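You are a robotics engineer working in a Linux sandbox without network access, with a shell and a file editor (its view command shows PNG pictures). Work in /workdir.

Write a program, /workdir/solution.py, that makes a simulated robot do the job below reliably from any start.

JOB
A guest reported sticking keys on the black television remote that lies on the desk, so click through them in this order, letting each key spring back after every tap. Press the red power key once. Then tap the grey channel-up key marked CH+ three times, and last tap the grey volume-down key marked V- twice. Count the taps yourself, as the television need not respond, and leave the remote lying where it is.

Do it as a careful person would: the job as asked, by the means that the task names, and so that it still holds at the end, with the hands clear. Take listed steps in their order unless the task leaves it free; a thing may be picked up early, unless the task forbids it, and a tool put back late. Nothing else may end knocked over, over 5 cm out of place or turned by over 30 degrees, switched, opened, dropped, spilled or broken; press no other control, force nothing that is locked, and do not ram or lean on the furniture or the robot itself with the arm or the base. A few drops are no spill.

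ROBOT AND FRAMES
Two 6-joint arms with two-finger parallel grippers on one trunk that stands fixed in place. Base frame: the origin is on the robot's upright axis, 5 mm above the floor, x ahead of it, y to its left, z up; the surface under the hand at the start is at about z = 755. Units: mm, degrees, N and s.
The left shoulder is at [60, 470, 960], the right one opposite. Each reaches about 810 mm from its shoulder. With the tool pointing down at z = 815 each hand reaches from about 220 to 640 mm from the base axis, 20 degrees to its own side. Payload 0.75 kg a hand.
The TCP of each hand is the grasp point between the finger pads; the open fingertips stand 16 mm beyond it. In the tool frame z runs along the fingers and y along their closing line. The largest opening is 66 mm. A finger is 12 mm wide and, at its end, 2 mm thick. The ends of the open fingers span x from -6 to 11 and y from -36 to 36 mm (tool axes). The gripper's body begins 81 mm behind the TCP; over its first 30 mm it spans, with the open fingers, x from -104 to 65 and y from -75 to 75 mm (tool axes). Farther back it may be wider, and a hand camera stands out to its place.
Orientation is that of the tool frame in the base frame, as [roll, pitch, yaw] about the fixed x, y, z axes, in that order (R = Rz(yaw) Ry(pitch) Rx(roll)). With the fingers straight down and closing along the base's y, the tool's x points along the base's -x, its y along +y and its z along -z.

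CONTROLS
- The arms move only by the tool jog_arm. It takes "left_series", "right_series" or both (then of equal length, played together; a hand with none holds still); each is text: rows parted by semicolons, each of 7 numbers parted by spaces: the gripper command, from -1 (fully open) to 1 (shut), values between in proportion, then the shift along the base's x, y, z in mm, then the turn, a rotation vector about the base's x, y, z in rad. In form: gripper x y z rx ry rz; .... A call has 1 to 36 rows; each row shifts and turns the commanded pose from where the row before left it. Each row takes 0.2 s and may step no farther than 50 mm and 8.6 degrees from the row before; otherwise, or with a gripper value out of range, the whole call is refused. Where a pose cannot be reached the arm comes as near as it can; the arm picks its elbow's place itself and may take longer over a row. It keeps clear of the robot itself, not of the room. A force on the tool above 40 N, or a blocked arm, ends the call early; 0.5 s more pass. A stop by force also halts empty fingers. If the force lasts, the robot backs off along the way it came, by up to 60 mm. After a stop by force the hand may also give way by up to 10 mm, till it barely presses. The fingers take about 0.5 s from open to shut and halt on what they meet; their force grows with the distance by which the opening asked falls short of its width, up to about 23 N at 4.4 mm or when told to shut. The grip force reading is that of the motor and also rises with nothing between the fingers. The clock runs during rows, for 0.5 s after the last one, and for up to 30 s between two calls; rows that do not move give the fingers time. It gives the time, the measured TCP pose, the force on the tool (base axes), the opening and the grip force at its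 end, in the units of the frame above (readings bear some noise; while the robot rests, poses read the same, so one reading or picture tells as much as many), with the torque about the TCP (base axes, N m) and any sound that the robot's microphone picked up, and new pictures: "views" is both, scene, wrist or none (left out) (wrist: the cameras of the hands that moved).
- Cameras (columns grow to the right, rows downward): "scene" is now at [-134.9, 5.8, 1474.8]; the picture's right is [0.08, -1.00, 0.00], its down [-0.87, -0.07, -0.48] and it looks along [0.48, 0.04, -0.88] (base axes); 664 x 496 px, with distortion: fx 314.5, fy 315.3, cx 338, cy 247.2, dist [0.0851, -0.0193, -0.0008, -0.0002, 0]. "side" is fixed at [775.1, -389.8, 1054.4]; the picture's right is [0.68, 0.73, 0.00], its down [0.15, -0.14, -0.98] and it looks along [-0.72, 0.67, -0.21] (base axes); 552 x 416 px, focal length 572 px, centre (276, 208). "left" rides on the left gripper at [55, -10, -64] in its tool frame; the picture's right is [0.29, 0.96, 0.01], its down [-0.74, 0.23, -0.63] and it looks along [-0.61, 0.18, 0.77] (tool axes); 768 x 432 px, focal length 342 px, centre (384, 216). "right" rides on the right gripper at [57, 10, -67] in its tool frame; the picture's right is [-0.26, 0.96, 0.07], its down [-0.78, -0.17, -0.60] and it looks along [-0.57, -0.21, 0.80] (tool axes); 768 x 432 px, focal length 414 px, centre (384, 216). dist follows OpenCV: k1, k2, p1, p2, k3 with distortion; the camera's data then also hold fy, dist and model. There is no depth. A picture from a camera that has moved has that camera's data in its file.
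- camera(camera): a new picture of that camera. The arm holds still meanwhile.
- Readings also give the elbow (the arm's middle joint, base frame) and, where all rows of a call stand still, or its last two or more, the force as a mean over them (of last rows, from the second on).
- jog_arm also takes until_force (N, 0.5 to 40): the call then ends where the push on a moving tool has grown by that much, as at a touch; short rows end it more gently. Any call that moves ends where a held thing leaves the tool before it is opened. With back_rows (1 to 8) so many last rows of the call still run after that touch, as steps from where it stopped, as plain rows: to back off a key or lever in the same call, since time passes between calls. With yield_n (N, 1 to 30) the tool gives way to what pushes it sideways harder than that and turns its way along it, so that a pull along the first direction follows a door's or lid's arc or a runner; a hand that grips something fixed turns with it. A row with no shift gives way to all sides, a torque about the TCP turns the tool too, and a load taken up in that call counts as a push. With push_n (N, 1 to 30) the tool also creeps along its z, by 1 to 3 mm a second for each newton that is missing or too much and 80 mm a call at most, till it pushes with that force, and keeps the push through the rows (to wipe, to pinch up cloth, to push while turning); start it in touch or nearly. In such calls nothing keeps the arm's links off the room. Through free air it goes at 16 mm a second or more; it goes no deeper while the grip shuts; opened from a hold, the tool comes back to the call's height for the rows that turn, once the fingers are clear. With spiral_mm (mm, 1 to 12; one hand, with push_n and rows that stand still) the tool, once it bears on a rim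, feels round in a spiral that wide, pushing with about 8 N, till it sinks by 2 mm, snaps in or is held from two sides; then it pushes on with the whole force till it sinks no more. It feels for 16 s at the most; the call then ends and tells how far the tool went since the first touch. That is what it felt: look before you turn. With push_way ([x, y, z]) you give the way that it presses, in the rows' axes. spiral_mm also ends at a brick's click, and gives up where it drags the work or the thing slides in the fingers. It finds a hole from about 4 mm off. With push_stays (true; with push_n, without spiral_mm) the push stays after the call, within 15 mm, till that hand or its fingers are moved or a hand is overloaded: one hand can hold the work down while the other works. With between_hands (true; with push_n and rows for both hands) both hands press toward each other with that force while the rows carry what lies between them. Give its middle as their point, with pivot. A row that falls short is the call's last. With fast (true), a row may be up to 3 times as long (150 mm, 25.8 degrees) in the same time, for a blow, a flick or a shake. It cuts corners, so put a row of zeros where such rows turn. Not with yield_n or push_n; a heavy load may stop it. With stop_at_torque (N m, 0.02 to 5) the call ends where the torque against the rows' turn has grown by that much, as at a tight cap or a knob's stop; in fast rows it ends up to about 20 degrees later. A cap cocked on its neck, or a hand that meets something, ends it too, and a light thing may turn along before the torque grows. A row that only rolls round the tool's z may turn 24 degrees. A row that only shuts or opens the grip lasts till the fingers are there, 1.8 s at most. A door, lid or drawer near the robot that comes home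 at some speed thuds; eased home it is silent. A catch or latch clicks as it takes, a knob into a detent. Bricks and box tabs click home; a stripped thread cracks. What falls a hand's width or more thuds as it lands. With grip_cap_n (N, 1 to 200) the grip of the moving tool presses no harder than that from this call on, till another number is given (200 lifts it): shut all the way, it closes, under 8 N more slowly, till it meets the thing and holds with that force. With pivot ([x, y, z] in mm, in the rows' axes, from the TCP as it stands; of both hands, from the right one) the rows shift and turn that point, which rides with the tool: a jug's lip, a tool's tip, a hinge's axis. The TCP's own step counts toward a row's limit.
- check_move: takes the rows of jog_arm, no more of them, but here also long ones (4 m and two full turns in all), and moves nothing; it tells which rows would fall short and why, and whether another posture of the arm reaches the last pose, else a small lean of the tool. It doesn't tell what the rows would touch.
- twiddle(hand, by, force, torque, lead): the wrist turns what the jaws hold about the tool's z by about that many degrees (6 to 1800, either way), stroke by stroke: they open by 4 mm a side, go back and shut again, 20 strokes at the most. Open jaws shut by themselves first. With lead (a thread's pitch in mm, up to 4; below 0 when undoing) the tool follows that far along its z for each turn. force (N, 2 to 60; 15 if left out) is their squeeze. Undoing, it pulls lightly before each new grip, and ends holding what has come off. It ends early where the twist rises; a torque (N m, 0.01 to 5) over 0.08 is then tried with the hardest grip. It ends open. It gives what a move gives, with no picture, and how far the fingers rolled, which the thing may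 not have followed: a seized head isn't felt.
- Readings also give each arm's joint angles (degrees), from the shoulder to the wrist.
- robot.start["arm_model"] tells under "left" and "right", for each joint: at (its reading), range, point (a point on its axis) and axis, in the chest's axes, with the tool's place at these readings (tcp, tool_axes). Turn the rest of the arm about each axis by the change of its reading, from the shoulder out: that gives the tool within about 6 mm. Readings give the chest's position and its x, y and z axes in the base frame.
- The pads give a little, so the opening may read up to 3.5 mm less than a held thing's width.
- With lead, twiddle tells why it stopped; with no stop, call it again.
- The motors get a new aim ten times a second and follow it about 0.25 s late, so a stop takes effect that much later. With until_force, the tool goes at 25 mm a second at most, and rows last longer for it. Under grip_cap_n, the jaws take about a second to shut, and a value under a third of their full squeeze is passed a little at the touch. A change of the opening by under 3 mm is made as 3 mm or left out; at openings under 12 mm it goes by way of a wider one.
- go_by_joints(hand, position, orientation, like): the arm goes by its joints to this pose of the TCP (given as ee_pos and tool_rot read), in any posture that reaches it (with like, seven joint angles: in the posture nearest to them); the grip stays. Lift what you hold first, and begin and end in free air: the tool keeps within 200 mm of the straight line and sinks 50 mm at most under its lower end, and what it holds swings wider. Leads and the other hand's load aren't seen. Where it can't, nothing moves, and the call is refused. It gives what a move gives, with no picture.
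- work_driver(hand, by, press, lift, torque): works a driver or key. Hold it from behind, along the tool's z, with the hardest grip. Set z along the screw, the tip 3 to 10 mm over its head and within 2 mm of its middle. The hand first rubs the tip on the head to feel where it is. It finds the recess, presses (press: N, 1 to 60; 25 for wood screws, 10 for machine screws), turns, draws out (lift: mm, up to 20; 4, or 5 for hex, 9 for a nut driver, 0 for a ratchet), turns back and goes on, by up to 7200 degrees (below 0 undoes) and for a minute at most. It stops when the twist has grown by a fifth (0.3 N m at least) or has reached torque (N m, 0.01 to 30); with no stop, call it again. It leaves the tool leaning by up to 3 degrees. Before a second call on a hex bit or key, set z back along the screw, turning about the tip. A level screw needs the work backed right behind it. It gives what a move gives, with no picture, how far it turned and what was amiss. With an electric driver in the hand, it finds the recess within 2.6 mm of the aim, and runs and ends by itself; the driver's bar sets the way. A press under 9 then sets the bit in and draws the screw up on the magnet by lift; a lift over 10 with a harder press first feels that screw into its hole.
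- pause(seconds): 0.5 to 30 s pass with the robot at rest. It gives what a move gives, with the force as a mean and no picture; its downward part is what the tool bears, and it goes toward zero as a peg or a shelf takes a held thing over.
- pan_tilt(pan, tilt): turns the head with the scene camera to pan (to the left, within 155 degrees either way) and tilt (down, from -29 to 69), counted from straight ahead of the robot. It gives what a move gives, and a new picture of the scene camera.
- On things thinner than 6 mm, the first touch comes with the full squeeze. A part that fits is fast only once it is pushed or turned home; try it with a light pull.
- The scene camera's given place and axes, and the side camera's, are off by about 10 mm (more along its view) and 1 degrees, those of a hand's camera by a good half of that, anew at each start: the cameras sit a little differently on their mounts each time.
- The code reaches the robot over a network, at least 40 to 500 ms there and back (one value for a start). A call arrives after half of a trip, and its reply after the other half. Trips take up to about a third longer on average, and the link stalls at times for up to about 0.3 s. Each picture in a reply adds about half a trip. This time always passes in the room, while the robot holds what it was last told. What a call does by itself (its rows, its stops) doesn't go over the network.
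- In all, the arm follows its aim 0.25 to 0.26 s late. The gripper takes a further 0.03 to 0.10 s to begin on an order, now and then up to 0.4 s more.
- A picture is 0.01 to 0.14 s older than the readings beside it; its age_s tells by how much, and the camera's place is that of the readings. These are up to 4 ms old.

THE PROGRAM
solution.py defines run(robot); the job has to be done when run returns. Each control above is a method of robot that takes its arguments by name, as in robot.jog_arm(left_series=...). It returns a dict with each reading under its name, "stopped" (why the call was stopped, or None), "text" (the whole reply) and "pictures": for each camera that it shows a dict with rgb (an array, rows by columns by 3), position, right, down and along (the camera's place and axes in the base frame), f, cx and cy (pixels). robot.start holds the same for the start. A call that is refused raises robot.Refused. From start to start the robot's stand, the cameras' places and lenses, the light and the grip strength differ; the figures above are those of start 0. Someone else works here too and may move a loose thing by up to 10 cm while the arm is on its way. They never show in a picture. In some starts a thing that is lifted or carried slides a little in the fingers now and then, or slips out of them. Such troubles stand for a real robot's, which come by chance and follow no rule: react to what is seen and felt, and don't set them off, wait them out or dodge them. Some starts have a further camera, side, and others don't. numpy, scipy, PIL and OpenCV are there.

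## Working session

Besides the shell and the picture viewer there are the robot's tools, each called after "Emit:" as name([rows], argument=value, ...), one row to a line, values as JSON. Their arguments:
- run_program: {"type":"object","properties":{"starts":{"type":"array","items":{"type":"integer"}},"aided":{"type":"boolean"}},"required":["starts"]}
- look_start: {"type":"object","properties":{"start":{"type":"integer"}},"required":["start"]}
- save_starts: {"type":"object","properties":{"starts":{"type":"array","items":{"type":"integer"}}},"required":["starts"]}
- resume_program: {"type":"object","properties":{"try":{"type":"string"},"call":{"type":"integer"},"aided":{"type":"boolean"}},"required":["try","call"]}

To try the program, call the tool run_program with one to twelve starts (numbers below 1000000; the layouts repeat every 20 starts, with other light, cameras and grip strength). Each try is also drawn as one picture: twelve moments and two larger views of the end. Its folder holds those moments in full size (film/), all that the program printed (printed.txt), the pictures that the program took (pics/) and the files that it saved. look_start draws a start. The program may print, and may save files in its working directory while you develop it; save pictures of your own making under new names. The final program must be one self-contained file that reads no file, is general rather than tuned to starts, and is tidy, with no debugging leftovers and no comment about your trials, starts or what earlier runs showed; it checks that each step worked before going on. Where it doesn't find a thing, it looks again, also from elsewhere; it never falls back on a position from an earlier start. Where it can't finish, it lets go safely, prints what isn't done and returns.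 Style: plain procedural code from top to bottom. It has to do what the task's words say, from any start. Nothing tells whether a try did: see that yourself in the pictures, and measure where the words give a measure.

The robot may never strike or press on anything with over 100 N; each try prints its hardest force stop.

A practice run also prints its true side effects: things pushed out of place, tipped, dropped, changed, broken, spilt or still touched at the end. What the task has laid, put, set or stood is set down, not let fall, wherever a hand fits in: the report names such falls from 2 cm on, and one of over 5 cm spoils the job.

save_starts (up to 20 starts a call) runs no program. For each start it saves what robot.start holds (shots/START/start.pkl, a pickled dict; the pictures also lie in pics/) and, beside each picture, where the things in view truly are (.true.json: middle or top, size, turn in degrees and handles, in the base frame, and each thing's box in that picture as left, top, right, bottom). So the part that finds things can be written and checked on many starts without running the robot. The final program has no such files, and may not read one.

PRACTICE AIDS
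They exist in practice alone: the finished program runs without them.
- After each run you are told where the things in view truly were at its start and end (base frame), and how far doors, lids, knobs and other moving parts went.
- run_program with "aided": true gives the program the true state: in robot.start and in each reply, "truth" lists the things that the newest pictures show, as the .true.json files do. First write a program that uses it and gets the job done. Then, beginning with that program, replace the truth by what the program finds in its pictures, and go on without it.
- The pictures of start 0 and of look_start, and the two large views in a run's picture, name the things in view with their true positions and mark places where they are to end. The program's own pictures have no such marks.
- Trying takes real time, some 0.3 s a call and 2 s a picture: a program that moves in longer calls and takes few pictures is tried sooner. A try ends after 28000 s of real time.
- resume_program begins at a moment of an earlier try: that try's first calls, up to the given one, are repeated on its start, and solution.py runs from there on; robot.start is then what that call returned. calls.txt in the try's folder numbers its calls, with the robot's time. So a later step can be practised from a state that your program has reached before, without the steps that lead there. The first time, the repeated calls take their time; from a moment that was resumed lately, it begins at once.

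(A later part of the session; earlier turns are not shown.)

```bash
cd /workdir && cat -n core.py && cat wrap.py && ls runs
```

```text
     1	"""Tap the keys of the television remote: power once, CH+ three times, V- twice.
     2	
     3	The head camera finds the remote. The nearer hand's camera then sees both the
     4	shut fingertips and the key legends, and steers the one onto the other. A tap
     5	counts when the microphone hears the key click.
     6	"""
     7	import cv2
     8	import numpy as np
     9	from scipy.ndimage import map_coordinates
    10	from scipy.optimize import least_squares, minimize
    11	from scipy.spatial.transform import Rotation
    12	
    13	TAPS = ["I/O"] + ["CH+"] * 3 + ["V-"] * 2
    14	
    15	# The remote in its own frame (mm): x to its right, y toward its front end, the
    16	# origin on the key tops, between V+ and CH+.
    17	BODY_MIDDLE = (0, -46, 0)
    18	KEYS = {"I/O": (-10, 28, 0), "V+": (-11, 0, 0), "CH+": (11, 0, 0),
    19	        "V-": (-11, -24, 0), "CH-": (11, -24, 0)}
    20	# Each legend: half its height, its straight strokes (width, x0, y0, x1, y1) and
    21	# its round strokes (width, middle x, radius x, radius y, half the gap in degrees).
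    22	LEGENDS = {
    23	    "I/O": (3.3, [(1.45, -4.75, -3.2, -4.75, 3.2), (1.2, -2.8, -3.4, -1.6, 3.4)],
    24	            [(1.4, 2.45, 2.55, 2.7, 0)]),
    25	    "V+": (3.45, [(1.4, -5.3, 4.0, -2.6, -4.0), (1.4, -0.1, 4.0, -2.9, -4.0),
    26	                  (1.2, 0.9, -0.1, 5.9, -0.1), (1.2, 3.4, -2.6, 3.4, 2.4)], []),
    27	    "CH+": (2.2, [(0.95, -0.95, -2.1, -0.95, 2.1), (0.95, 1.7, -2.1, 1.7, 2.1),
    28	                  (0.8, -0.95, 0.0, 1.7, 0.0), (0.75, 2.7, 0.0, 5.8, 0.0),
    29	                  (0.75, 4.25, -1.6, 4.25, 1.5)], [(0.95, -3.7, 1.6, 1.75, 30)]),
    30	    "V-": (4.55, [(1.9, -5.3, 5.2, -1.5, -5.2), (1.9, 1.8, 5.2, -1.9, -5.2),
    31	                  (1.7, 2.5, -1.0, 5.9, -1.0)], []),
    32	    "CH-": (2.5, [(1.05, -0.25, -2.4, -0.25, 2.4), (1.05, 2.75, -2.4, 2.75, 2.4),
    33	                  (0.9, -0.25, 0.0, 2.75, 0.0), (0.95, 3.8, -0.55, 5.7, -0.55)],
    34	            [(1.05, -3.5, 1.8, 2.0, 30)]),
    35	}
    36	
    37	# The fingers in the tool frame (mm). OUTLINE is one finger's silhouette as its
    38	# hand's camera sees it, with y counted outward from the pad.
    39	TIP = np.array([4.3, 0.0, 16.0])
    40	OUTLINE = np.array([[(15.65, 15.8, -16), (9.1, 1.85, 16)],
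    41	                    [(9.1, 0.0, 16), (-0.6, 0.0, 16)],
    42	                    [(-0.6, 0.0, 16), (-11.8, 3.05, -16)]])
    43	
    44	UP = np.array([0.0, 0.0, 1.0])
    45	ROUGH_KEY_Z = 785.0
    46	PARK = np.array([330.0, 290.0, 1020.0])
    47	NEAREST_X = 240.0
    48	HEAD_VIEWS = [(0, 55), (0, 48), (18, 58), (-18, 58), (0, 65), (0, 55)]
    49	HOVER = 14.0
    50	OVERTRAVEL = 10.0
    51	LIFT = 70.0
    52	
    53	
    54	# ---------------------------------------------------------------- geometry
    55	
    56	def unit(vector):
    57	    return vector / np.linalg.norm(vector, axis=-1, keepdims=True)
    58	
    59	
    60	def yawed(degrees):
    61	    return Rotation.from_euler("z", degrees, degrees=True).as_matrix()
    62	
    63	
    64	def camera_axes(picture):
    65	    return np.array([picture["right"], picture["down"], picture["along"]])
    66	
    67	
    68	def in_camera(picture, points):
    69	    return (points - picture["position"]) @ camera_axes(picture).T
    70	
    71	
    72	def pixels(picture, points):
    73	    """Columns and rows of points that are given in the camera's own axes."""
    74	    depth = np.maximum(points[..., 2], 1.0)
    75	    x, y = points[..., 0] / depth, points[..., 1] / depth
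    76	    if picture.get("dist") is not None:
    77	        k1, k2, p1, p2, k3 = picture["dist"]
    78	        r2 = np.minimum(x * x + y * y, 3.0)
    79	        gain = 1 + r2 * (k1 + r2 * (k2 + r2 * k3))
    80	        x, y = (x * gain + 2 * p1 * x * y + p2 * (r2 + 2 * x * x),
    81	                y * gain + 2 * p2 * x * y + p1 * (r2 + 2 * y * y))
    82	    return np.stack([picture["cx"] + picture["f"] * x,
    83	                     picture["cy"] + picture.get("fy", picture["f"]) * y], axis=-1)
    84	
    85	
    86	def sample(image, places):
    87	    return map_coordinates(image, [places[..., 1], places[..., 0]], order=1, mode="nearest")
    88	
    89	
    90	def flat_grid(half, step):
    91	    """A square of points in the plane z = 0; columns run along x, rows along y."""
    92	    line = np.arange(-round(half / step), round(half / step) + 1) * step
    93	    x, y = np.meshgrid(line, line)
    94	    return np.stack([x, y, np.zeros_like(x)], axis=-1)
    95	
    96	
    97	def standardised(values):
    98	    values = values - values.mean()
    99	    return values / (np.linalg.norm(values) + 1e-6)
   100	
   101	
   102	def tool_pose(reply, hand):
   103	    turn = Rotation.from_euler("xyz", reply[hand + "_tool_rot"], degrees=True)
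   104	    return turn.as_matrix(), np.array(reply[hand + "_ee_pos"], float)
   105	
   106	
   107	# ---------------------------------------------------------------- the remote from afar
   108	
   109	def likeness(image, pattern, window):
   110	    """Correlation, around each pixel, of the image with the part of a pattern in a window."""
   111	    weights = np.zeros(window.shape, np.float32)
   112	    weights[window] = standardised(cv2.GaussianBlur(1.0 * pattern, (0, 0), 1.0)[window])
   113	    count, box = window.sum(), window.astype(np.float32)
   114	    variance = cv2.filter2D(image ** 2, -1, box) - cv2.filter2D(image, -1, box) ** 2 / count
   115	    return np.maximum(cv2.filter2D(image, -1, weights), 0) / np.sqrt(variance + 0.002 * count)
   116	
   117	
   118	def find_remote(picture):
   119	    """Rough poses (axes, origin) of dark bars with a red key and four grey ones, best first."""
   120	    step = 3.0
   121	    ground = flat_grid(330, step) + [420, 0, ROUGH_KEY_Z]
   122	    places = pixels(picture, in_camera(picture, ground))
   123	    red, green = (np.log(sample(picture["rgb"][..., c].astype(np.float32), places) + 20)
   124	                  for c in (0, 1))
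   125	    sight = picture["position"] - ground.mean(axis=(0, 1))
   126	
   127	    best, heading = np.zeros_like(red), np.zeros_like(red)
   128	    for degrees in range(0, 360, 5):
   129	        x, y, _ = np.moveaxis(flat_grid(150, step) @ yawed(degrees), -1, 0)
   130	        on_key = [np.maximum(abs(x - kx), abs(y - ky)) < 7.5 for kx, ky, _ in KEYS.values()]
   131	        # The side wall that faces the camera widens the dark bar.
   132	        slant = (sight @ yawed(degrees))[0] / sight[2]
   133	        outside = abs(x - 16 * slant) - 25 - 11 * abs(slant)
   134	        keys, desk = np.any(on_key, axis=0), outside > 0
   135	        whole = (outside < 20) & (y > -130) & (y < 40)
   136	        keypad = (abs(x) < 22) & (y > -50) & (y < 44)
   137	        score = (likeness(red, keys, keypad) * likeness(red, keys | desk, whole)
   138	                 * likeness(red - green, on_key[0] | desk, whole))
   139	        heading[score > best] = degrees
   140	        best = np.maximum(best, score)
   141	
   142	    poses = []
   143	    while best.max() > 0.03 and len(poses) < 3:
   144	        row, column = np.unravel_index(best.argmax(), best.shape)
   145	        poses.append((yawed(heading[row, column]), ground[row, column]))
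   146	        print('   remote', ground[row, column], heading[row, column], best.max())  # DEV
   147	        best[np.linalg.norm(ground - ground[row, column], axis=-1) < 60] = 0
   148	    return poses
   149	
   150	
   151	# ---------------------------------------------------------------- the fingertips
   152	
   153	def finger_edges(opening):
   154	    """Silhouette edges of both fingers from TIP (tool axes), all wound the same way."""
   155	    shut = opening < 2
   156	    edges = OUTLINE[:1] - [0, 1, 0] if shut else OUTLINE + [0, opening / 2, 0]
   157	    return np.concatenate([edges, edges[:, ::-1] * [1, -1, 1]]) - TIP
   158	
   159	
   160	def find_fingertips(replies, hand):
   161	    """Pose (tool axes, TIP) of the fingers in the hand camera's axes, or None."""
   162	    picture = replies[-1]["pictures"][hand]
   163	    tool, tcp = tool_pose(replies[-1], hand)
   164	    axes, stated = camera_axes(picture) @ tool, in_camera(picture, tcp + tool @ TIP)
   165	    edges = [finger_edges(reply[hand + "_opening"]) @ axes.T for reply in replies]
   166	
   167	    def slopes(blur):
   168	        fields = []
   169	        for reply in replies:
   170	            red = reply["pictures"][hand]["rgb"][..., 0].astype(np.float32)
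   171	            down, right = np.gradient(cv2.GaussianBlur(np.log(red + 40), (0, 0), blur))
   172	            size = np.hypot(down, right) + 0.06 / blur
   173	            fields.append((right / size, down / size))
   174	        return fields
   175	
   176	    def contrast(tips, fields):
   177	        """For each trial place and each edge: how clearly it gets lighter outward."""
   178	        scores = []
   179	        for outline, (right, down) in zip(edges, fields):
   180	            ends = pixels(picture, outline + tips.reshape(-1, 1, 1, 3))
   181	            span = ends[:, :, 1:] - ends[:, :, :1]
   182	            places = ends[:, :, :1] + span * np.linspace(0.1, 0.9, 12)[:, None]
   183	            way = unit(span)
   184	            scores.append(sample(down, places) * way[..., 0] - sample(right, places) * way[..., 1])
   185	        return np.concatenate(scores, axis=1).mean(axis=2)
   186	
   187	    trials = stated + np.mgrid[-13:13.1:1, -13:13.1:1, -26:26.1:2].reshape(3, -1).T
   188	    coarse, fine = contrast(trials, slopes(3.0)).mean(axis=1), slopes(1.3)
   189	    simplex = np.vstack([np.zeros(3), 0.6 * np.eye(3)])
   190	    fits = [minimize(lambda tip: -contrast(tip, fine).mean(), start, method="Nelder-Mead",
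   191	                     options={"initial_simplex": start + simplex, "xatol": 0.03})
   192	            for start in trials[np.argsort(-coarse)[:4]]]
   193	    fit = min(fits, key=lambda each: each.fun)
   194	    print('   fingers', hand, round(-fit.fun, 2), (fit.x - stated).round(1), contrast(fit.x, fine)[0].round(2).tolist())  # DEV
   195	    return (axes, fit.x) if np.mean(contrast(fit.x, fine) > 0.3) > 0.75 else None
   196	
   197	
   198	def in_sight(picture, fingers, places):
   199	    """Which pixel places lie in the picture and beside the shut fingers."""
   200	    rows, columns = picture["rgb"].shape[:2]
   201	    framed = np.all((places > 1) & (places < [columns - 2, rows - 2]), axis=-1)
   202	    beside = np.zeros_like(framed)
   203	    for start, end in pixels(picture, finger_edges(0) @ fingers[0].T + fingers[1]):
   204	        way = unit(end - start)
   205	        beside |= (places - start) @ [-way[1], way[0]] > 4
   206	    return framed & beside
   207	
   208	
   209	# ---------------------------------------------------------------- the keys from close by
   210	
   211	def draw_legend(name):
   212	    """A key's legend over 24 x 24 mm at 10 px a mm, laid out like flat_grid."""
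   213	    half_height, lines, rings = LEGENDS[name]
   214	    points = flat_grid(12, 0.1)[..., :2]
   215	    ink = np.zeros(points.shape[:2], bool)
   216	    for width, x0, y0, x1, y1 in lines:
   217	        span = np.array([x1 - x0, y1 - y0])
   218	        way, apart = unit(span), points - [x0, y0] - span / 2
   219	        ink |= ((abs(apart @ way) < np.linalg.norm(span) / 2)
   220	                & (abs(apart @ [-way[1], way[0]]) < width / 2))
   221	    for width, middle, radius_x, radius_y, gap in rings:
   222	        x, y = (points[..., 0] - middle) / radius_x, points[..., 1] / radius_y
   223	        ink |= ((abs(np.hypot(x, y) - 1) * radius_y < width / 2)
   224	                & (abs(np.degrees(np.arctan2(y, x))) >= gap))
   225	    return (ink & (abs(points[..., 1]) < half_height)).astype(np.float32)
   226	
   227	
   228	INK = {name: draw_legend(name) for name in KEYS}
   229	
   230	
   231	def legend_at(name, points, blur):
   232	    """How white a key's legend, blurred by so many mm, is at points from its middle."""
   233	    return sample(cv2.GaussianBlur(INK[name], (0, 0), 10 * blur), 120 + 10 * points[..., :2])
   234	
   235	
   236	def nudged(pad, change):
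   237	    """A pose turned by change[:3] (degrees) and shifted by change[3:], in its own axes."""
   238	    axes, origin = pad
   239	    turn = Rotation.from_rotvec(change[:3], degrees=True).as_matrix()
   240	    return axes @ turn, origin + axes @ change[3:]
   241	
   242	
   243	def pad_pixels(picture, pad, points):
   244	    return pixels(picture, in_camera(picture, points @ pad[0].T + pad[1]))
   245	
   246	
   247	def match_keypad(picture, fingers, guess, reach, turns):
   248	    """Poses within reach (mm) and turns (degrees) of the guess that show its legends."""
   249	    step, give = 0.7, 7
   250	    plane = flat_grid(reach + 50, step)
   251	    places = pad_pixels(picture, guess, plane)
   252	    green = cv2.GaussianBlur(picture["rgb"][..., 1].astype(np.float32), (0, 0), 0.8)
   253	    view = cv2.GaussianBlur(sample(green, places), (0, 0), 0.7)
   254	    seen = cv2.blur(in_sight(picture, fingers, places).astype(np.float32), (15, 15)) > 0.8
   255	    patch = flat_grid(7, step)
   256	    padded = np.pad(view, len(patch) // 2, mode="edge")
   257	
   258	    matches = []
   259	    for degrees in turns:
   260	        turn, fits, total = yawed(degrees), {}, 0
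   261	        for name, middle in KEYS.items():
   262	            fit = cv2.matchTemplate(padded, legend_at(name, patch @ turn, 0.7),
   263	                                    cv2.TM_CCOEFF_NORMED)
   264	            offset = np.round(turn @ middle / step).astype(int)
   265	            fits[name] = np.roll(np.maximum(fit - 0.5, 0) * seen, -offset[:2], (1, 0))
   266	            total = total + cv2.dilate(fits[name], np.ones((2 * give + 1,) * 2))
   267	        total = cv2.blur(total, (3, 3))[give:-give, give:-give]
   268	        row, column = np.unravel_index(total.argmax(), total.shape)
   269	        near = np.s_[row:row + 2 * give + 1, column:column + 2 * give + 1]
   270	        found = {name: plane[near].reshape(-1, 3)[fit[near].argmax()] + turn @ KEYS[name]
   271	                 for name, fit in fits.items() if fit[near].max() > 0.15}
   272	        if found:
   273	            matches.append((total.max(), degrees, plane[row + give, column + give], found))
   274	
   275	    poses = []
   276	    for _, degrees, origin, found in sorted(matches, key=lambda match: -match[0])[:3]:
   277	        pad = nudged(guess, np.r_[0, 0, degrees, origin])
   278	        model = np.array([KEYS[name] for name in found], float)
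   279	        targets = pad_pixels(picture, guess, np.array(list(found.values())))
   280	
   281	        def misfit(change):
   282	            apart = pad_pixels(picture, nudged(pad, change), model) - targets
   283	            return np.r_[apart.ravel(), change * [0.5, 0.5, 0.3, 0.1, 0.1, 0.1]]
   284	
   285	        poses.append(nudged(pad, least_squares(misfit, np.zeros(6)).x))
   286	    return poses
   287	
   288	
   289	def fit_keypad(picture, fingers, pad):
   290	    """Refine a pose on the legends in sight; give it with each legend's correlation."""
   291	    green = picture["rgb"][..., 1].astype(np.float32)
   292	    face = flat_grid(6.6, 0.33)[3:-3].reshape(-1, 3)
   293	    for blur in (0.8, 0.3):
   294	        zoom = picture["f"] / max(in_camera(picture, pad[1])[2], 40)
   295	        image = cv2.GaussianBlur(green, (0, 0), 0.7 * blur * zoom)
   296	        faces = {}
   297	        for name, middle in KEYS.items():
   298	            seen = in_sight(picture, fingers, pad_pixels(picture, pad, face + middle))
   299	            if seen.mean() > 0.55:
   300	                faces[name] = face[seen] + middle, standardised(legend_at(name, face[seen], blur))
   301	        if not faces:
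   302	            return pad, {}
   303	
   304	        def shown(pose, points):
   305	            return standardised(sample(image, pad_pixels(picture, pose, points)).astype(float))
   306	
   307	        def misfit(change):
   308	            pose = nudged(pad, change)
   309	            return np.concatenate([shown(pose, points) - ink for points, ink in faces.values()]
   310	                                  + [0.02 * change[:3], 0.005 * change[3:]])
   311	
   312	        def slopes(change):
   313	            return np.stack([(misfit(change + small) - misfit(change - small)) / 0.1
   314	                             for small in 0.05 * np.eye(6)], axis=1)
   315	
   316	        pad = nudged(pad, least_squares(misfit, np.zeros(6), slopes, ftol=1e-3, max_nfev=20).x)
   317	    return pad, {name: shown(pad, points) @ ink for name, (points, ink) in faces.items()}
   318	
   319	
   320	def see_keypad(arm, guess, tracked):
   321	    """The keypad's pose in the arm's newest picture, or None.
   322	
   323	    A tracked guess is tried first where it is; then the search is widened.
   324	    """
   325	    picture = arm["reply"]["pictures"][arm["hand"]]
   326	    searches = [(20, [0], 2)] * tracked + [(130, range(0, 360, 10), 3)]
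   327	    for reach, turns, needed in searches:
   328	        for match in match_keypad(picture, arm["fingers"], guess, reach, turns):
   329	            pad, scores = fit_keypad(picture, arm["fingers"], match)
   330	            read = sum(score > 0.88 for score in scores.values())
   331	            print('      see', reach, pad[1].round(1), pad[0][:, 2].round(3), {k: round(float(v), 2) for k, v in scores.items()})  # DEV
   332	            if read >= max(needed, len(scores) - 1) and pad[0][2, 2] > np.cos(np.radians(18)):
   333	                return pad
   334	    return None
   335	
   336	
   337	# ---------------------------------------------------------------- moving
   338	
   339	def new_arm(start, hand):
   340	    """What is kept about an arm; aim is the commanded TCP, which the soft joints trail."""
   341	    shoulder = (np.array(start["chest position"])
   342	                + np.array(start["arm_model"][hand]["point"][1]) @ np.array(start["chest axes"]))
   343	    return {"hand": hand, "side": np.sign(shoulder[1]), "shoulder": shoulder, "grip": -1,
   344	            "aim": tool_pose(start, hand)[1], "reply": start, "fingers": None}
   345	
   346	
   347	def jog(robot, arm, rows, look=False):
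   348	    """Play rows of shift and turn; tell whether they all ran in full."""
   349	    series = "; ".join(" ".join(f"{v:.5f}" for v in (arm["grip"], *row)) for row in rows)
   350	    reply = robot.jog_arm(**{arm["hand"] + "_series": series}, views="wrist" if look else "none")
   351	    complete = not reply["stopped"] and "out of reach" not in reply["text"]
   352	    arm["reply"] = reply
   353	    if complete:
   354	        arm["aim"] = arm["aim"] + np.sum(rows, axis=0)[:3]
   355	    else:
   356	        arm["aim"] = tool_pose(reply, arm["hand"])[1]
   357	    return complete
   358	
   359	
   360	def straight(shift, turn=(0, 0, 0), least=1):
   361	    """Rows for a shift and a turn at a moderate pace."""
   362	    count = int(np.ceil(max(np.linalg.norm(shift) / 22, np.linalg.norm(turn) / 0.1, least)))
   363	    return [np.r_[shift, turn] / count] * count
   364	
   365	
   366	def swing_turn(arm):
   367	    """The turn about the shoulder joint that raises the tool by 1 mm."""
   368	    out = (arm["aim"] - arm["shoulder"]) * [1, 1, 0]
   369	    return np.cross(out, UP) / (out @ out)
   370	
   371	
   372	def swing(arm, rises):
   373	    """Rows that raise the tool by these amounts with the shoulder joint alone.
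   374	
   375	    The other joints then rest, so their friction doesn't drag the fingertips
   376	    sideways when a stroke turns back.
   377	    """
   378	    rows, lever = [], arm["aim"] - arm["shoulder"]
   379	    for rise in rises:
   380	        turn = swing_turn(arm) * rise
   381	        shift = Rotation.from_rotvec(turn).apply(lever) - lever
   382	        rows.append(np.r_[shift, turn])
   383	        lever = lever + shift
   384	    return rows
   385	
   386	
   387	def in_steps(distance, longest):
   388	    count = int(np.ceil(abs(distance) / longest))
   389	    return [distance / count for _ in range(count)]
   390	
   391	
   392	def working_axes(arm, place):
   393	    """Tool axes for work at a place: leaning away from the shoulder, the camera sideways."""
   394	    out = (place - arm["shoulder"]) * [1, 1, 0]
   395	    lean = np.arcsin(np.clip((np.linalg.norm(out) - 525) / 216, 0.42, 0.68))
   396	    z = np.sin(lean) * unit(out) - np.cos(lean) * UP
   397	    x = arm["side"] * np.cross(unit(out), UP)
   398	    return np.column_stack([x, np.cross(z, x), z])
   399	
   400	
   401	def move_tip(robot, arm, place, axes, look=False):
   402	    """Bring the fingertips to a place in free air."""
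   403	    turn = Rotation.from_matrix(axes @ tool_pose(arm["reply"], arm["hand"])[0].T).as_rotvec()
   404	    return jog(robot, arm, straight(place - axes @ TIP - arm["aim"], turn, least=3), look)
   405	
   406	
   407	def park(robot, arm):
   408	    """Raise a hand and take it to its own side, out of the head camera's way."""
   409	    if arm["aim"][2] < PARK[2] - 60:
   410	        jog(robot, arm, straight(UP * (PARK[2] - 40 - arm["aim"][2])))
   411	    shift = PARK * [1, arm["side"], 1] - arm["aim"]
   412	    if np.linalg.norm(shift) > 20:
   413	        jog(robot, arm, straight(shift))
   414	
   415	
   416	# ---------------------------------------------------------------- the steps of the job
   417	
   418	def calibrate_fingers(robot, arm, remote):
   419	    """Shut the fingers over bare desk beside the remote, to see where their tips are."""
   420	    middle = remote[1] + remote[0] @ BODY_MIDDLE
   421	    axes, replies = working_axes(arm, remote[1]), []
   422	    for offset in ([-100, 150, 65], [-50, 110, 65], [-110, 220, 75]):
   423	        place = middle + np.array(offset) * [1, arm["side"], 1]
   424	        place[0] = max(place[0], NEAREST_X)
   425	        for grip in (-1, 0, 1):
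   426	            arm["grip"] = grip
   427	            move_tip(robot, arm, place, axes, look=True)
   428	            replies.append(arm["reply"])
   429	        arm["fingers"] = find_fingertips(replies, arm["hand"])
   430	        if arm["fingers"] is not None:
   431	            return True
   432	    return False
   433	
   434	
   435	def survey_keypad(robot, arm, remote):
   436	    """Look at the keypad from well above, from several places if need be."""
   437	    axes = working_axes(arm, remote[1])
   438	    for offset in ([10, 0, 90], [50, 0, 130], [-30, 60, 130], [-30, -60, 130]):
   439	        move_tip(robot, arm, remote[1] + offset, axes, look=True)
   440	        pad = see_keypad(arm, remote, tracked=False)
   441	        if pad is not None:
   442	            return pad
   443	    return None
   444	
   445	
   446	def aim_error(arm, pad, name):
   447	    """The level shift that makes a swing land on the key, and the tips' height over it."""
   448	    picture = arm["reply"]["pictures"][arm["hand"]]
   449	    axes, tip = arm["fingers"]
   450	    lower_edge = tip + axes @ [0, arm["side"] * 1.0, 0]
   451	    to_key = pad[1] + pad[0] @ KEYS[name] - picture["position"] - lower_edge @ camera_axes(picture)
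   452	    # The keypad lies level, which shows how far the hand sags from its readings.
   453	    to_key = Rotation.from_rotvec(np.cross(pad[0][:, 2], UP)).apply(to_key)
   454	    path = np.cross(swing_turn(arm), arm["aim"] - arm["shoulder"])
   455	    return to_key - path * to_key[2], -to_key[2]
   456	
   457	
   458	def lag(arm):
   459	    """How far the tool stands above its command."""
   460	    return arm["reply"][arm["hand"] + "_ee_pos"][2] - arm["aim"][2]
   461	
   462	
   463	def hover(robot, arm, pad, name):
   464	    """Steer the tips to just over a key; give the keypad's pose and their height, or None.
   465	
   466	    Every correction ends with a descent, which takes up the shoulder's slack.
   467	    """
   468	    for step in range(14):
   469	        pad = see_keypad(arm, pad, tracked=True)
   470	        if pad is None:
   471	            return None
   472	        miss, height = aim_error(arm, pad, name)
   473	        off = np.linalg.norm(miss)
   474	        print('   hover', name, step, miss.round(1), round(height, 1), 'lag', round(lag(arm), 1))  # DEV
   475	        if step > 0 and off < (1.5 if step < 6 else 2.5) and 6 < height < HOVER + 6:
   476	            return pad, height
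   477	        # A sideways move can let the shoulder sag, so it is made with room below.
   478	        commanded = height - lag(arm)
   479	        goal = HOVER + min(off, 14) - (lag(arm) if step > 0 else 0)
   480	        top = max(commanded, min(HOVER + 1.5 * off, 60), goal + min(3 + 1.5 * off, 30))
   481	        if not jog(robot, arm, swing(arm, in_steps(top - commanded, 20)) + straight(miss)
   482	                   + swing(arm, in_steps(goal - top, 10)), look=True):
   483	            return None
   484	    return None
   485	
   486	
   487	def clicks(reply):
   488	    return str(reply.get("heard") or "").count("click")
   489	
   490	
   491	def tap(robot, arm, depth):
   492	    """One stroke down by depth and well up again; give the number of clicks heard."""
   493	    rows = swing(arm, in_steps(-depth, 7) + [0, 0] + in_steps(LIFT, 20))
   494	    if not jog(robot, arm, rows, look=True):
   495	        heard = clicks(arm["reply"])
   496	        jog(robot, arm, swing(arm, in_steps(LIFT, 20)), look=True)
   497	        return heard + clicks(arm["reply"])
   498	    return clicks(arm["reply"])
   499	
   500	
   501	def tap_keys(robot, arm, pad, todo):
   502	    """Work through todo, taking off each tap that clicked, while the keypad stays in sight."""
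   503	    overtravel = OVERTRAVEL
   504	    while todo:
   505	        hovering = hover(robot, arm, pad, todo[0])
   506	        if hovering is None:
   507	            return True
   508	        pad, height = hovering
   509	        heard = tap(robot, arm, height + overtravel)
   510	        if heard:
   511	            print("Tapped", todo.pop(0))
   512	        elif overtravel < 40:
   513	            overtravel += 6
   514	        else:
   515	            return False
   516	    return True
   517	
   518	
   519	def run(robot):
   520	    arms = [new_arm(robot.start, hand) for hand in ("left", "right")]
   521	    todo = list(TAPS)
   522	    for pan, tilt in HEAD_VIEWS:
   523	        for arm in arms:
   524	            park(robot, arm)
   525	        remotes = find_remote(robot.pan_tilt(pan=pan, tilt=tilt)["pictures"]["scene"])
   526	        if not remotes:
   527	            continue
   528	        remote = remotes[0]
   529	        arm = min(arms, key=lambda each: np.linalg.norm(remote[1] - each["shoulder"]))
   530	        if arm["fingers"] is None and not calibrate_fingers(robot, arm, remote):
   531	            continue
   532	        pad = survey_keypad(robot, arm, remote)
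   533	        if pad is None:
   534	            continue
   535	        if not tap_keys(robot, arm, pad, todo) or not todo:
   536	            break
   537	    for arm in arms:
   538	        park(robot, arm)
   539	    print("Not done: " + ", ".join(todo) if todo else "All six taps clicked.")


_run = run
def run(robot):
    import pickle
    log = []
    class W:
        start = robot.start
        Refused = robot.Refused
        def __getattr__(self, n):
            def f(**k):
                r = getattr(robot, n)(**k)
                log.append((n, k, r))
                H = 'left' if 'left_series' in k else 'right'
                print('         #', len(log), r['t'], H, r[H+'_ee_pos'], r[H+'_ft_force'], r['stopped'], [l for l in r['text'].split('\n') if not l.startswith(('left_', 'right_', 't:', 'chest', 'head p')) and 'joints allow' not in l])
                return r
            return f
    try:
        _run(W())
    finally:
        pickle.dump(log, open('log.pkl', 'wb'))
    print('\n'.join(['.' * 70] * 0))
    print('SUMMARY heard', [(i + 1, r['heard']) for i, (n, k, r) in enumerate(log) if r.get('heard')])
002_start0
003_start0
003_start1
003_start14
004_start12
004_start13
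004_start2
004_start6
006_start0
006_start14
```

```bash
cd /workdir && cat runs/006_start0/printed.txt | cut -c1-220 | head -150; ls runs/006_start0 runs/006_start0/pics | head -80
```

```text
         # 1 2.0 left [328.9, 289.1, 1017.1] [11.3, -8.4, 3.6] None []
         # 2 4.3 right [332.7, -286.4, 1020.8] [10.9, 8.2, 1.9] None []
         # 3 5.4 right [332.6, -287.2, 1020.8] [10.6, 8.1, 1.1] None []
   remote [393.  24. 785.] 290.0 0.45227015131153
   remote [294. -12. 785.] 110.0 0.12602707789158513
   remote [219. -42. 785.] 110.0 0.12545334965062252
         # 4 9.7 left [248.9, 168.3, 872.6] [1.0, -1.2, 6.8] None []
         # 5 10.9 left [247.1, 166.8, 870.9] [0.5, -3.7, 5.6] None []
         # 6 12.1 left [246.8, 168.6, 869.4] [-1.9, 5.5, 0.5] None []
   fingers left 0.77 [-2.1  3.2  4.6] [0.74, 0.71, 0.78, 0.53, 0.8, 0.82, 0.8, 0.73, 0.8, 0.81, 0.81, 0.83, 0.81, 0.83]
         # 7 15.0 left [396.7, 35.2, 889.3] [-10.2, 12.4, -0.2] None []
      see 130 [430.9  35.8 782. ] [-0.022 -0.008  1.   ] {'I/O': 0.94, 'V+': 0.97, 'CH+': 0.96, 'V-': 0.98, 'CH-': 0.96}
      see 20 [430.9  35.8 782. ] [-0.022 -0.008  1.   ] {'I/O': 0.94, 'V+': 0.97, 'CH+': 0.96, 'V-': 0.98, 'CH-': 0.96}
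   hover I/O 0 [56.6 14.9  0. ] 91.5 lag -0.2
         # 8 18.6 left [447.0, 58.6, 827.5] [-10.2, 9.7, 2.8] None []
      see 20 [427.4  36.7 778.9] [-0.039  0.007  0.999] {'I/O': 0.97, 'V+': 0.99, 'CH+': 0.97, 'V-': 0.99}
   hover I/O 1 [ 2.9 -4.3  0. ] 30.6 lag 1.1
         # 9 19.9 left [448.9, 57.3, 816.1] [-9.9, 10.3, 2.0] None []
      see 20 [427.1  36.8 779.1] [-0.039  0.008  0.999] {'I/O': 0.98, 'V+': 0.99, 'CH+': 0.97, 'V-': 0.99}
   hover I/O 2 [-0.3 -1.6  0. ] 18.9 lag 1.1
         # 10 21.2 left [448.7, 57.5, 812.3] [-10.5, 11.8, 3.7] None []
      see 20 [427.2  36.2 779.2] [-0.038  0.007  0.999] {'I/O': 0.98, 'V+': 0.99, 'CH+': 0.97, 'V-': 0.99}
   hover I/O 3 [-0.7 -1.4  0. ] 14.6 lag 0.4
         # 11 22.5 left [449.5, 54.7, 814.0] [-11.0, 11.9, 2.8] None []
      see 20 [427.2  36.5 779.3] [-0.039  0.01   0.999] {'I/O': 0.98, 'V+': 0.99, 'CH+': 0.97, 'V-': 0.98}
   hover I/O 4 [-1.2  1.4  0. ] 16.5 lag 1.2
         # 12 23.8 left [448.7, 54.9, 812.7] [5.6, -4.8, 2.6] None []
      see 20 [427.3  36.2 779.4] [-0.038  0.008  0.999] {'I/O': 0.98, 'V+': 0.99, 'CH+': 0.96, 'V-': 0.98}
   hover I/O 5 [-0.5  0.9  0. ] 15.0 lag 0.5
         # 13 26.5 left [450.9, 51.1, 834.7] [5.9, -6.1, -6.1] None ['heard: click']
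Tapped I/O
      see 20 [428.4  36.9 779.6] [-0.04   0.014  0.999] {'I/O': 0.97, 'V+': 0.98, 'CH+': 0.97, 'V-': 0.98}
   hover CH+ 0 [-20.  -25.2   0. ] 37.0 lag -22.9
         # 14 28.5 left [429.4, 28.3, 828.6] [0.9, -0.7, 5.8] None []
      see 20 [428.7  36.  781. ] [-0.01  -0.011  1.   ] {'V+': 0.98, 'CH+': 0.98, 'V-': 0.99, 'CH-': 0.97}
   hover CH+ 1 [ 3.2 -4.8  0. ] 30.6 lag 2.7
         # 15 30.1 left [430.6, 26.0, 815.3] [-9.4, 11.9, 2.1] None []
      see 20 [428.5  35.5 781. ] [-0.011 -0.011  1.   ] {'V+': 0.99, 'CH+': 0.98, 'V-': 0.99, 'CH-': 0.98}
   hover CH+ 2 [ 0.6 -0.9  0. ] 17.0 lag 0.2
         # 16 32.7 left [433.5, 22.5, 834.2] [4.4, -5.4, -6.1] None ['heard: click']
Tapped CH+
      see 20 [429.2  36.  781.7] [-0.009 -0.011  1.   ] {'V+': 0.98, 'CH+': 0.98, 'V-': 0.99, 'CH-': 0.97}
   hover CH+ 0 [-0.8  1.6  0. ] 35.5 lag -24.3
         # 17 34.6 left [430.7, 25.3, 819.1] [-0.7, -0.4, 3.3] None []
      see 20 [428.5  36.  780.7] [-0.01  -0.013  1.   ] {'V+': 0.98, 'CH+': 0.97, 'V-': 0.99, 'CH-': 0.97}
   hover CH+ 1 [ 0.9 -0.8  0. ] 21.1 lag 4.3
         # 18 35.6 left [429.0, 27.7, 808.8] [-12.8, 15.5, 2.8] None []
      see 20 [428.   35.6 781.2] [-0.01  -0.012  1.   ] {'V+': 0.98, 'CH+': 0.97, 'V-': 0.99, 'CH-': 0.97}
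   hover CH+ 2 [ 1.2 -1.6  0. ] 10.5 lag -0.2
         # 19 36.9 left [429.7, 25.9, 810.6] [-7.8, 8.2, 2.4] None []
      see 20 [428.4  35.5 781. ] [-0.012 -0.012  1.   ] {'V+': 0.98, 'CH+': 0.97, 'V-': 0.99, 'CH-': 0.97}
   hover CH+ 3 [ 0.4 -0.1  0. ] 12.4 lag -3.9
         # 20 39.5 left [435.1, 20.9, 836.5] [-0.2, -0.1, -8.4] None []
      see 20 [429.4  36.4 781.3] [-0.013 -0.014  1.   ] {'I/O': 0.96, 'V+': 0.98, 'CH+': 0.97, 'V-': 0.99, 'CH-': 0.97}
   hover CH+ 0 [-2.5  3.4  0. ] 38.2 lag -26.1
         # 21 41.4 left [430.0, 26.5, 820.4] [3.0, -2.8, 4.8] None []
      see 20 [428.6  35.8 781. ] [-0.01  -0.011  1.   ] {'V+': 0.99, 'CH+': 0.98, 'V-': 0.99, 'CH-': 0.98}
   hover CH+ 1 [ 1.8 -1.9  0. ] 22.2 lag 3.5
         # 22 42.6 left [429.4, 27.0, 810.3] [-13.3, 16.0, 1.9] None []
      see 20 [428.1  35.7 780.9] [-0.011 -0.012  1.   ] {'V+': 0.99, 'CH+': 0.97, 'V-': 0.99, 'CH-': 0.97}
   hover CH+ 2 [ 1.1 -1.3  0. ] 12.3 lag -1.0
         # 23 43.9 left [431.7, 24.3, 814.2] [-13.6, 15.2, 2.2] None []
      see 20 [428.5  35.8 781.1] [-0.01  -0.012  1.   ] {'V+': 0.99, 'CH+': 0.98, 'V-': 0.99, 'CH-': 0.97}
   hover CH+ 3 [-0.8  1.2  0. ] 16.0 lag -0.5
         # 24 46.8 left [433.9, 22.1, 829.4] [-0.1, 1.1, -8.6] None ['heard: click']
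Tapped CH+
      see 20 [428.9  35.8 781.4] [-0.008 -0.013  1.   ] {'V+': 0.98, 'CH+': 0.97, 'V-': 0.98, 'CH-': 0.97}
   hover CH+ 0 [-1.7  2.1 -0. ] 30.6 lag -23.6
         # 25 48.4 left [431.7, 25.2, 820.3] [0.7, -0.7, 5.0] None []
      see 20 [428.5  35.4 780.9] [-0.009 -0.013  1.   ] {'V+': 0.99, 'CH+': 0.98, 'V-': 0.99, 'CH-': 0.98}
   hover CH+ 1 [-0.  -1.2  0. ] 22.5 lag 4.5
         # 26 49.5 left [429.8, 27.5, 810.4] [-3.4, 5.7, 4.1] None []
      see 20 [428.3  35.  781.1] [-0.011 -0.011  1.   ] {'V+': 0.99, 'CH+': 0.97, 'V-': 0.99, 'CH-': 0.98}
   hover CH+ 2 [ 0.3 -2.1  0. ] 11.9 lag 1.9
         # 27 50.7 left [430.7, 26.1, 812.7] [-9.1, 11.6, 3.3] None []
      see 20 [428.3  35.2 780.8] [-0.01  -0.012  1.   ] {'V+': 0.99, 'CH+': 0.98, 'V-': 0.99, 'CH-': 0.97}
   hover CH+ 3 [-0.1 -1.   0. ] 14.5 lag -0.0
         # 28 53.8 left [434.2, 20.6, 830.4] [8.6, -9.3, -6.0] None ['heard: click']
Tapped CH+
      see 20 [429.7  34.4 781. ] [-0.009 -0.012  1.   ] {'V+': 0.98, 'CH+': 0.98, 'V-': 0.99, 'CH-': 0.97}
   hover V- 0 [-31.2  14.5   0. ] 32.3 lag -22.1
         # 29 55.9 left [402.9, 35.9, 829.0] [-6.3, 9.6, 2.2] None []
      see 20 [428.3  34.3 780.4] [-0.011 -0.02   1.   ] {'CH+': 0.97, 'V-': 0.99, 'CH-': 0.97}
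   hover V- 1 [-0.4 -3.   0. ] 31.5 lag 2.8
         # 30 57.1 left [399.3, 37.1, 814.1] [-3.0, 6.6, 3.6] None []
      see 20 [428.5  33.3 781.5] [-0.015 -0.02   1.   ] {'CH+': 0.97, 'V-': 0.98, 'CH-': 0.97}
   hover V- 2 [ 1.4 -2.4  0. ] 15.7 lag 2.3
         # 31 58.3 left [399.6, 34.5, 814.6] [-8.0, 11.3, 3.2] None []
      see 20 [428.6  33.2 781.6] [-0.015 -0.019  1.   ] {'CH+': 0.96, 'V-': 0.99, 'CH-': 0.97}
   hover V- 3 [1.3 0.1 0. ] 16.0 lag 1.7
         # 32 61.2 left [402.9, 30.8, 828.9] [0.1, -0.4, -8.0] None ['heard: click']
Tapped V-
      see 20 [429.   33.6 782.5] [-0.014 -0.017  1.   ] {'CH+': 0.97, 'V-': 0.99, 'CH-': 0.98}
   hover V- 0 [-1.  3.  0.] 29.9 lag -22.3
         # 33 62.8 left [400.5, 33.8, 820.6] [-1.1, 0.7, 4.0] None []
      see 20 [428.8  33.4 781.5] [-0.015 -0.02   1.   ] {'CH+': 0.97, 'V-': 0.99, 'CH-': 0.97}
   hover V- 1 [ 1.  -0.2  0. ] 22.1 lag 4.2
         # 34 63.9 left [399.2, 35.5, 813.3] [-1.9, 1.0, 4.6] None []
      see 20 [428.6  33.2 781.8] [-0.015 -0.018  1.   ] {'CH+': 0.97, 'V-': 0.98, 'CH-': 0.97}
   hover V- 2 [ 1.2 -0.7  0. ] 14.7 lag 4.0
         # 35 66.7 left [401.2, 33.4, 826.8] [-1.4, 0.3, -8.5] None ['heard: click']
Tapped V-
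         # 36 68.6 left [405.6, 28.0, 957.7] [0.0, -0.1, -7.6] None []
         # 37 71.8 left [331.2, 286.1, 1020.8] [10.0, -8.0, 2.2] None []
All six taps clicked.

SUMMARY heard [(13, 'click'), (16, 'click'), (24, 'click'), (28, 'click'), (32, 'click'), (35, 'click')]
runs/006_start0:
calls.txt
film
film.png
log.pkl
pics
printed.txt
solution.py

runs/006_start0/pics:
000_left.json
000_left.png
000_right.json
000_right.png
000_scene.json
000_scene.png
000_side.json
000_side.png
003_scene.json
003_scene.png
004_left.json
004_left.png
005_left.json
005_left.png
007_left.json
007_left.png
008_left.json
008_left.png
009_left.json
009_left.png
011_left.json
011_left.png
012_left.json
012_left.png
013_left.json
013_left.png
014_left.json
014_left.png
016_left.json
016_left.png
017_left.json
017_left.png
018_left.json
018_left.png
020_left.json
020_left.png
021_left.json
021_left.png
022_left.json
022_left.png
024_left.json
024_left.png
025_left.json
025_left.png
026_left.json
026_left.png
028_left.json
028_left.png
029_left.json
029_left.png
030_left.json
030_left.png
032_left.json
032_left.png
033_left.json
033_left.png
034_left.json
034_left.png
035_left.json
035_left.png
037_left.json
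037_left.png
038_left.json
038_left.png
039_left.json
039_left.png
040_left.json
040_left.png
042_left.json
042_left.png
```

View /workdir/runs/006_start0/film.png

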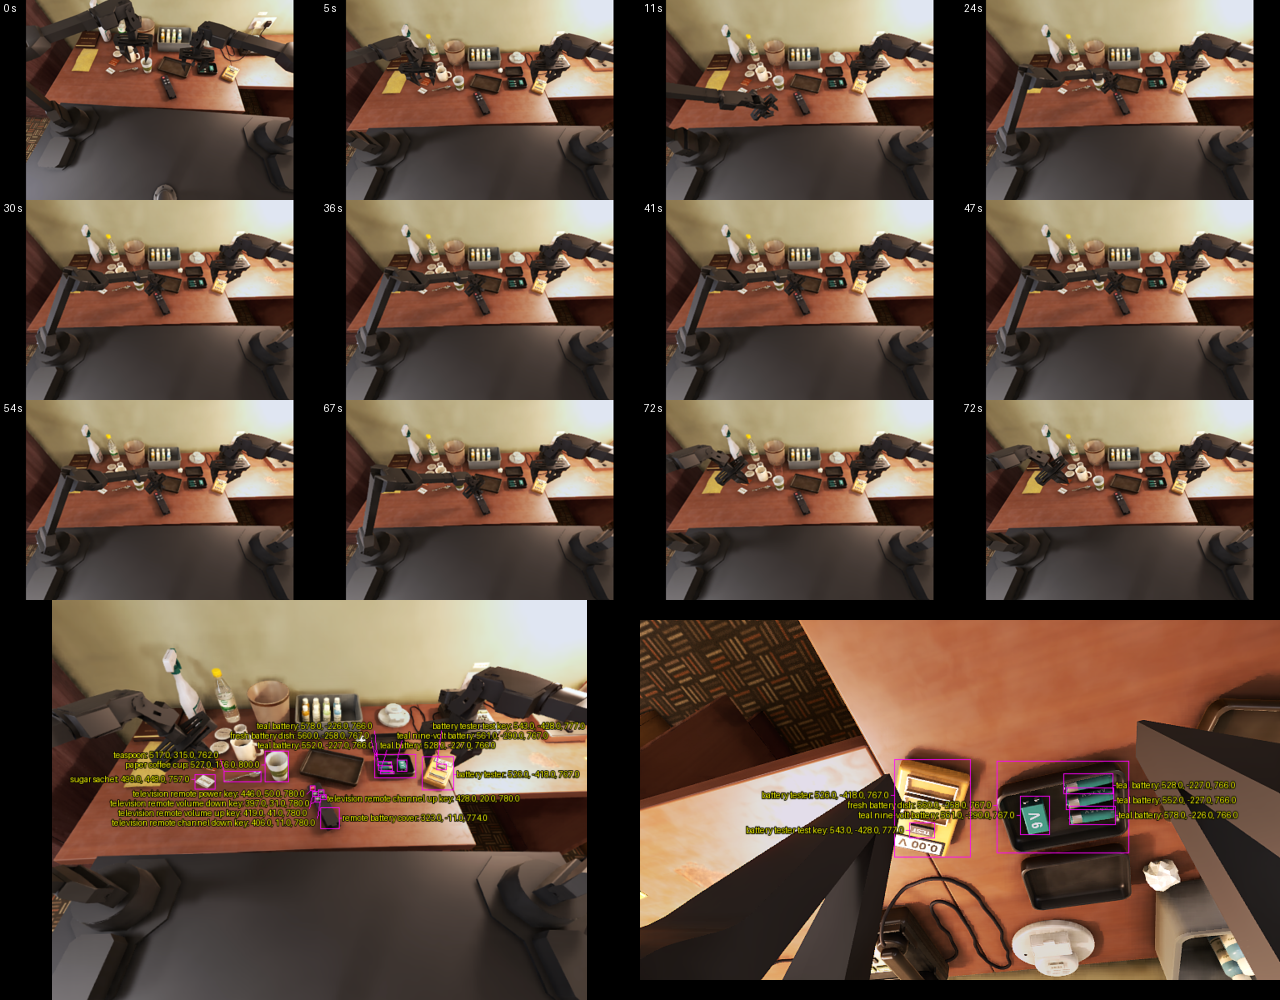

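```bash
cd /workdir && python3 -c "
import json
d=json.load(open('shots/0/pics/000_scene.true.json'))
print(json.dumps(d)[:2500])
"; ls shots/0/pics; grep -n "truth" runs/004_start2/solution.py | head
```

```text
{"time_s": 0.0, "things": [{"name": "television remote power key", "centre": [445.0, 52.0, 780.0], "handles": [[445.0, 52.0, 783.0]], "moves": "slides", "axis": [0.0, 0.0, -1.0], "now": -0.0, "shut_open": [0.0, 2.0], "box": [338, 190, 345, 196]}, {"name": "television remote channel up key", "centre": [427.0, 22.0, 780.0], "handles": [[427.0, 22.0, 783.0]], "moves": "slides", "axis": [0.0, 0.0, -1.0], "now": -0.0, "shut_open": [0.0, 2.0], "box": [348, 195, 355, 202]}, {"name": "television remote volume down key", "centre": [396.0, 33.0, 780.0], "handles": [[396.0, 33.0, 783.0]], "moves": "slides", "axis": [0.0, 0.0, -1.0], "now": -0.0, "shut_open": [0.0, 2.0], "box": [343, 204, 350, 210]}, {"name": "remote battery cover", "centre": [322.0, -10.0, 774.0], "handles": [[295.0, -22.0, 777.0]], "moves": "turns", "axis": [-0.39, 0.92, 0.0], "pivot": [355.0, 4.0, 778.0], "now": -0.0, "shut_open": [0.0, 115.0], "box": [350, 219, 373, 244]}, {"name": "television remote channel down key", "centre": [405.0, 13.0, 780.0], "handles": [[405.0, 13.0, 783.0]], "moves": "slides", "axis": [0.0, 0.0, -1.0], "now": -0.0, "shut_open": [0.0, 2.0], "box": [351, 202, 358, 208]}, {"name": "television remote", "centre": [380.0, 14.0, 766.0], "size": [50.0, 190.0, 23.0], "yaw": -67.0, "tilt": 0, "foot_top_z": [755.0, 778.0], "box": [334, 186, 374, 247]}, {"name": "television remote volume up key", "centre": [418.0, 42.0, 780.0], "handles": [[418.0, 42.0, 783.0]], "moves": "slides", "axis": [0.0, 0.0, -1.0], "now": -0.0, "shut_open": [0.0, 2.0], "box": [340, 197, 347, 203]}, {"name": "teal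 battery", "centre": [528.0, -227.0, 766.0], "size": [50.0, 15.0, 14.0], "yaw": -86.0, "tilt": 0, "foot_top_z": [759.0, 773.0], "box": [430, 176, 447, 179]}, {"name": "amenity tray", "centre": [565.0, -23.0, 766.0], "size": [225.0, 143.0, 21.0], "yaw": -108.0, "tilt": 0, "foot_top_z": [755.0, 776.0], "box": [326, 139, 410, 195]}, {"name": "teal battery", "centre": [552.0, -227.0, 766.0], "size": [50.0, 15.0, 14.0], "yaw": -86.0, "tilt": 0, "foot_top_z": [759.0, 773.0], "box": [436, 170, 446, 175]}, {"name": "paper coffee cup", "centre": [527.0, 176.0, 800.0], "size": [78.0, 74.0, 90.0], "yaw": -51.0, "tilt": 0, "foot_top_z": [755.0, 845.0], "box": [284, 142, 313, 181]}, {"name": "teal battery", "centre": [578.0, -226.0, 766.0], "size": [50.0, 15.0, 14.0], "yaw": -91.0, "tilt": 0, "foot_top_z": [759.0, 773.0]}, {"name": "fresh battery dish", "centre": [560.0, -258.0, 767.0], "size": [138.0, 99.0, 24.0
000_left.json
000_left.png
000_left.true.json
000_right.json
000_right.png
000_right.true.json
000_scene.json
000_scene.png
000_scene.true.json
000_side.json
000_side.png
000_side.true.json
5:    def T(r): return {t['name']:t for t in (r['truth']['things'] if isinstance(r['truth'],dict) else r['truth'])}
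```

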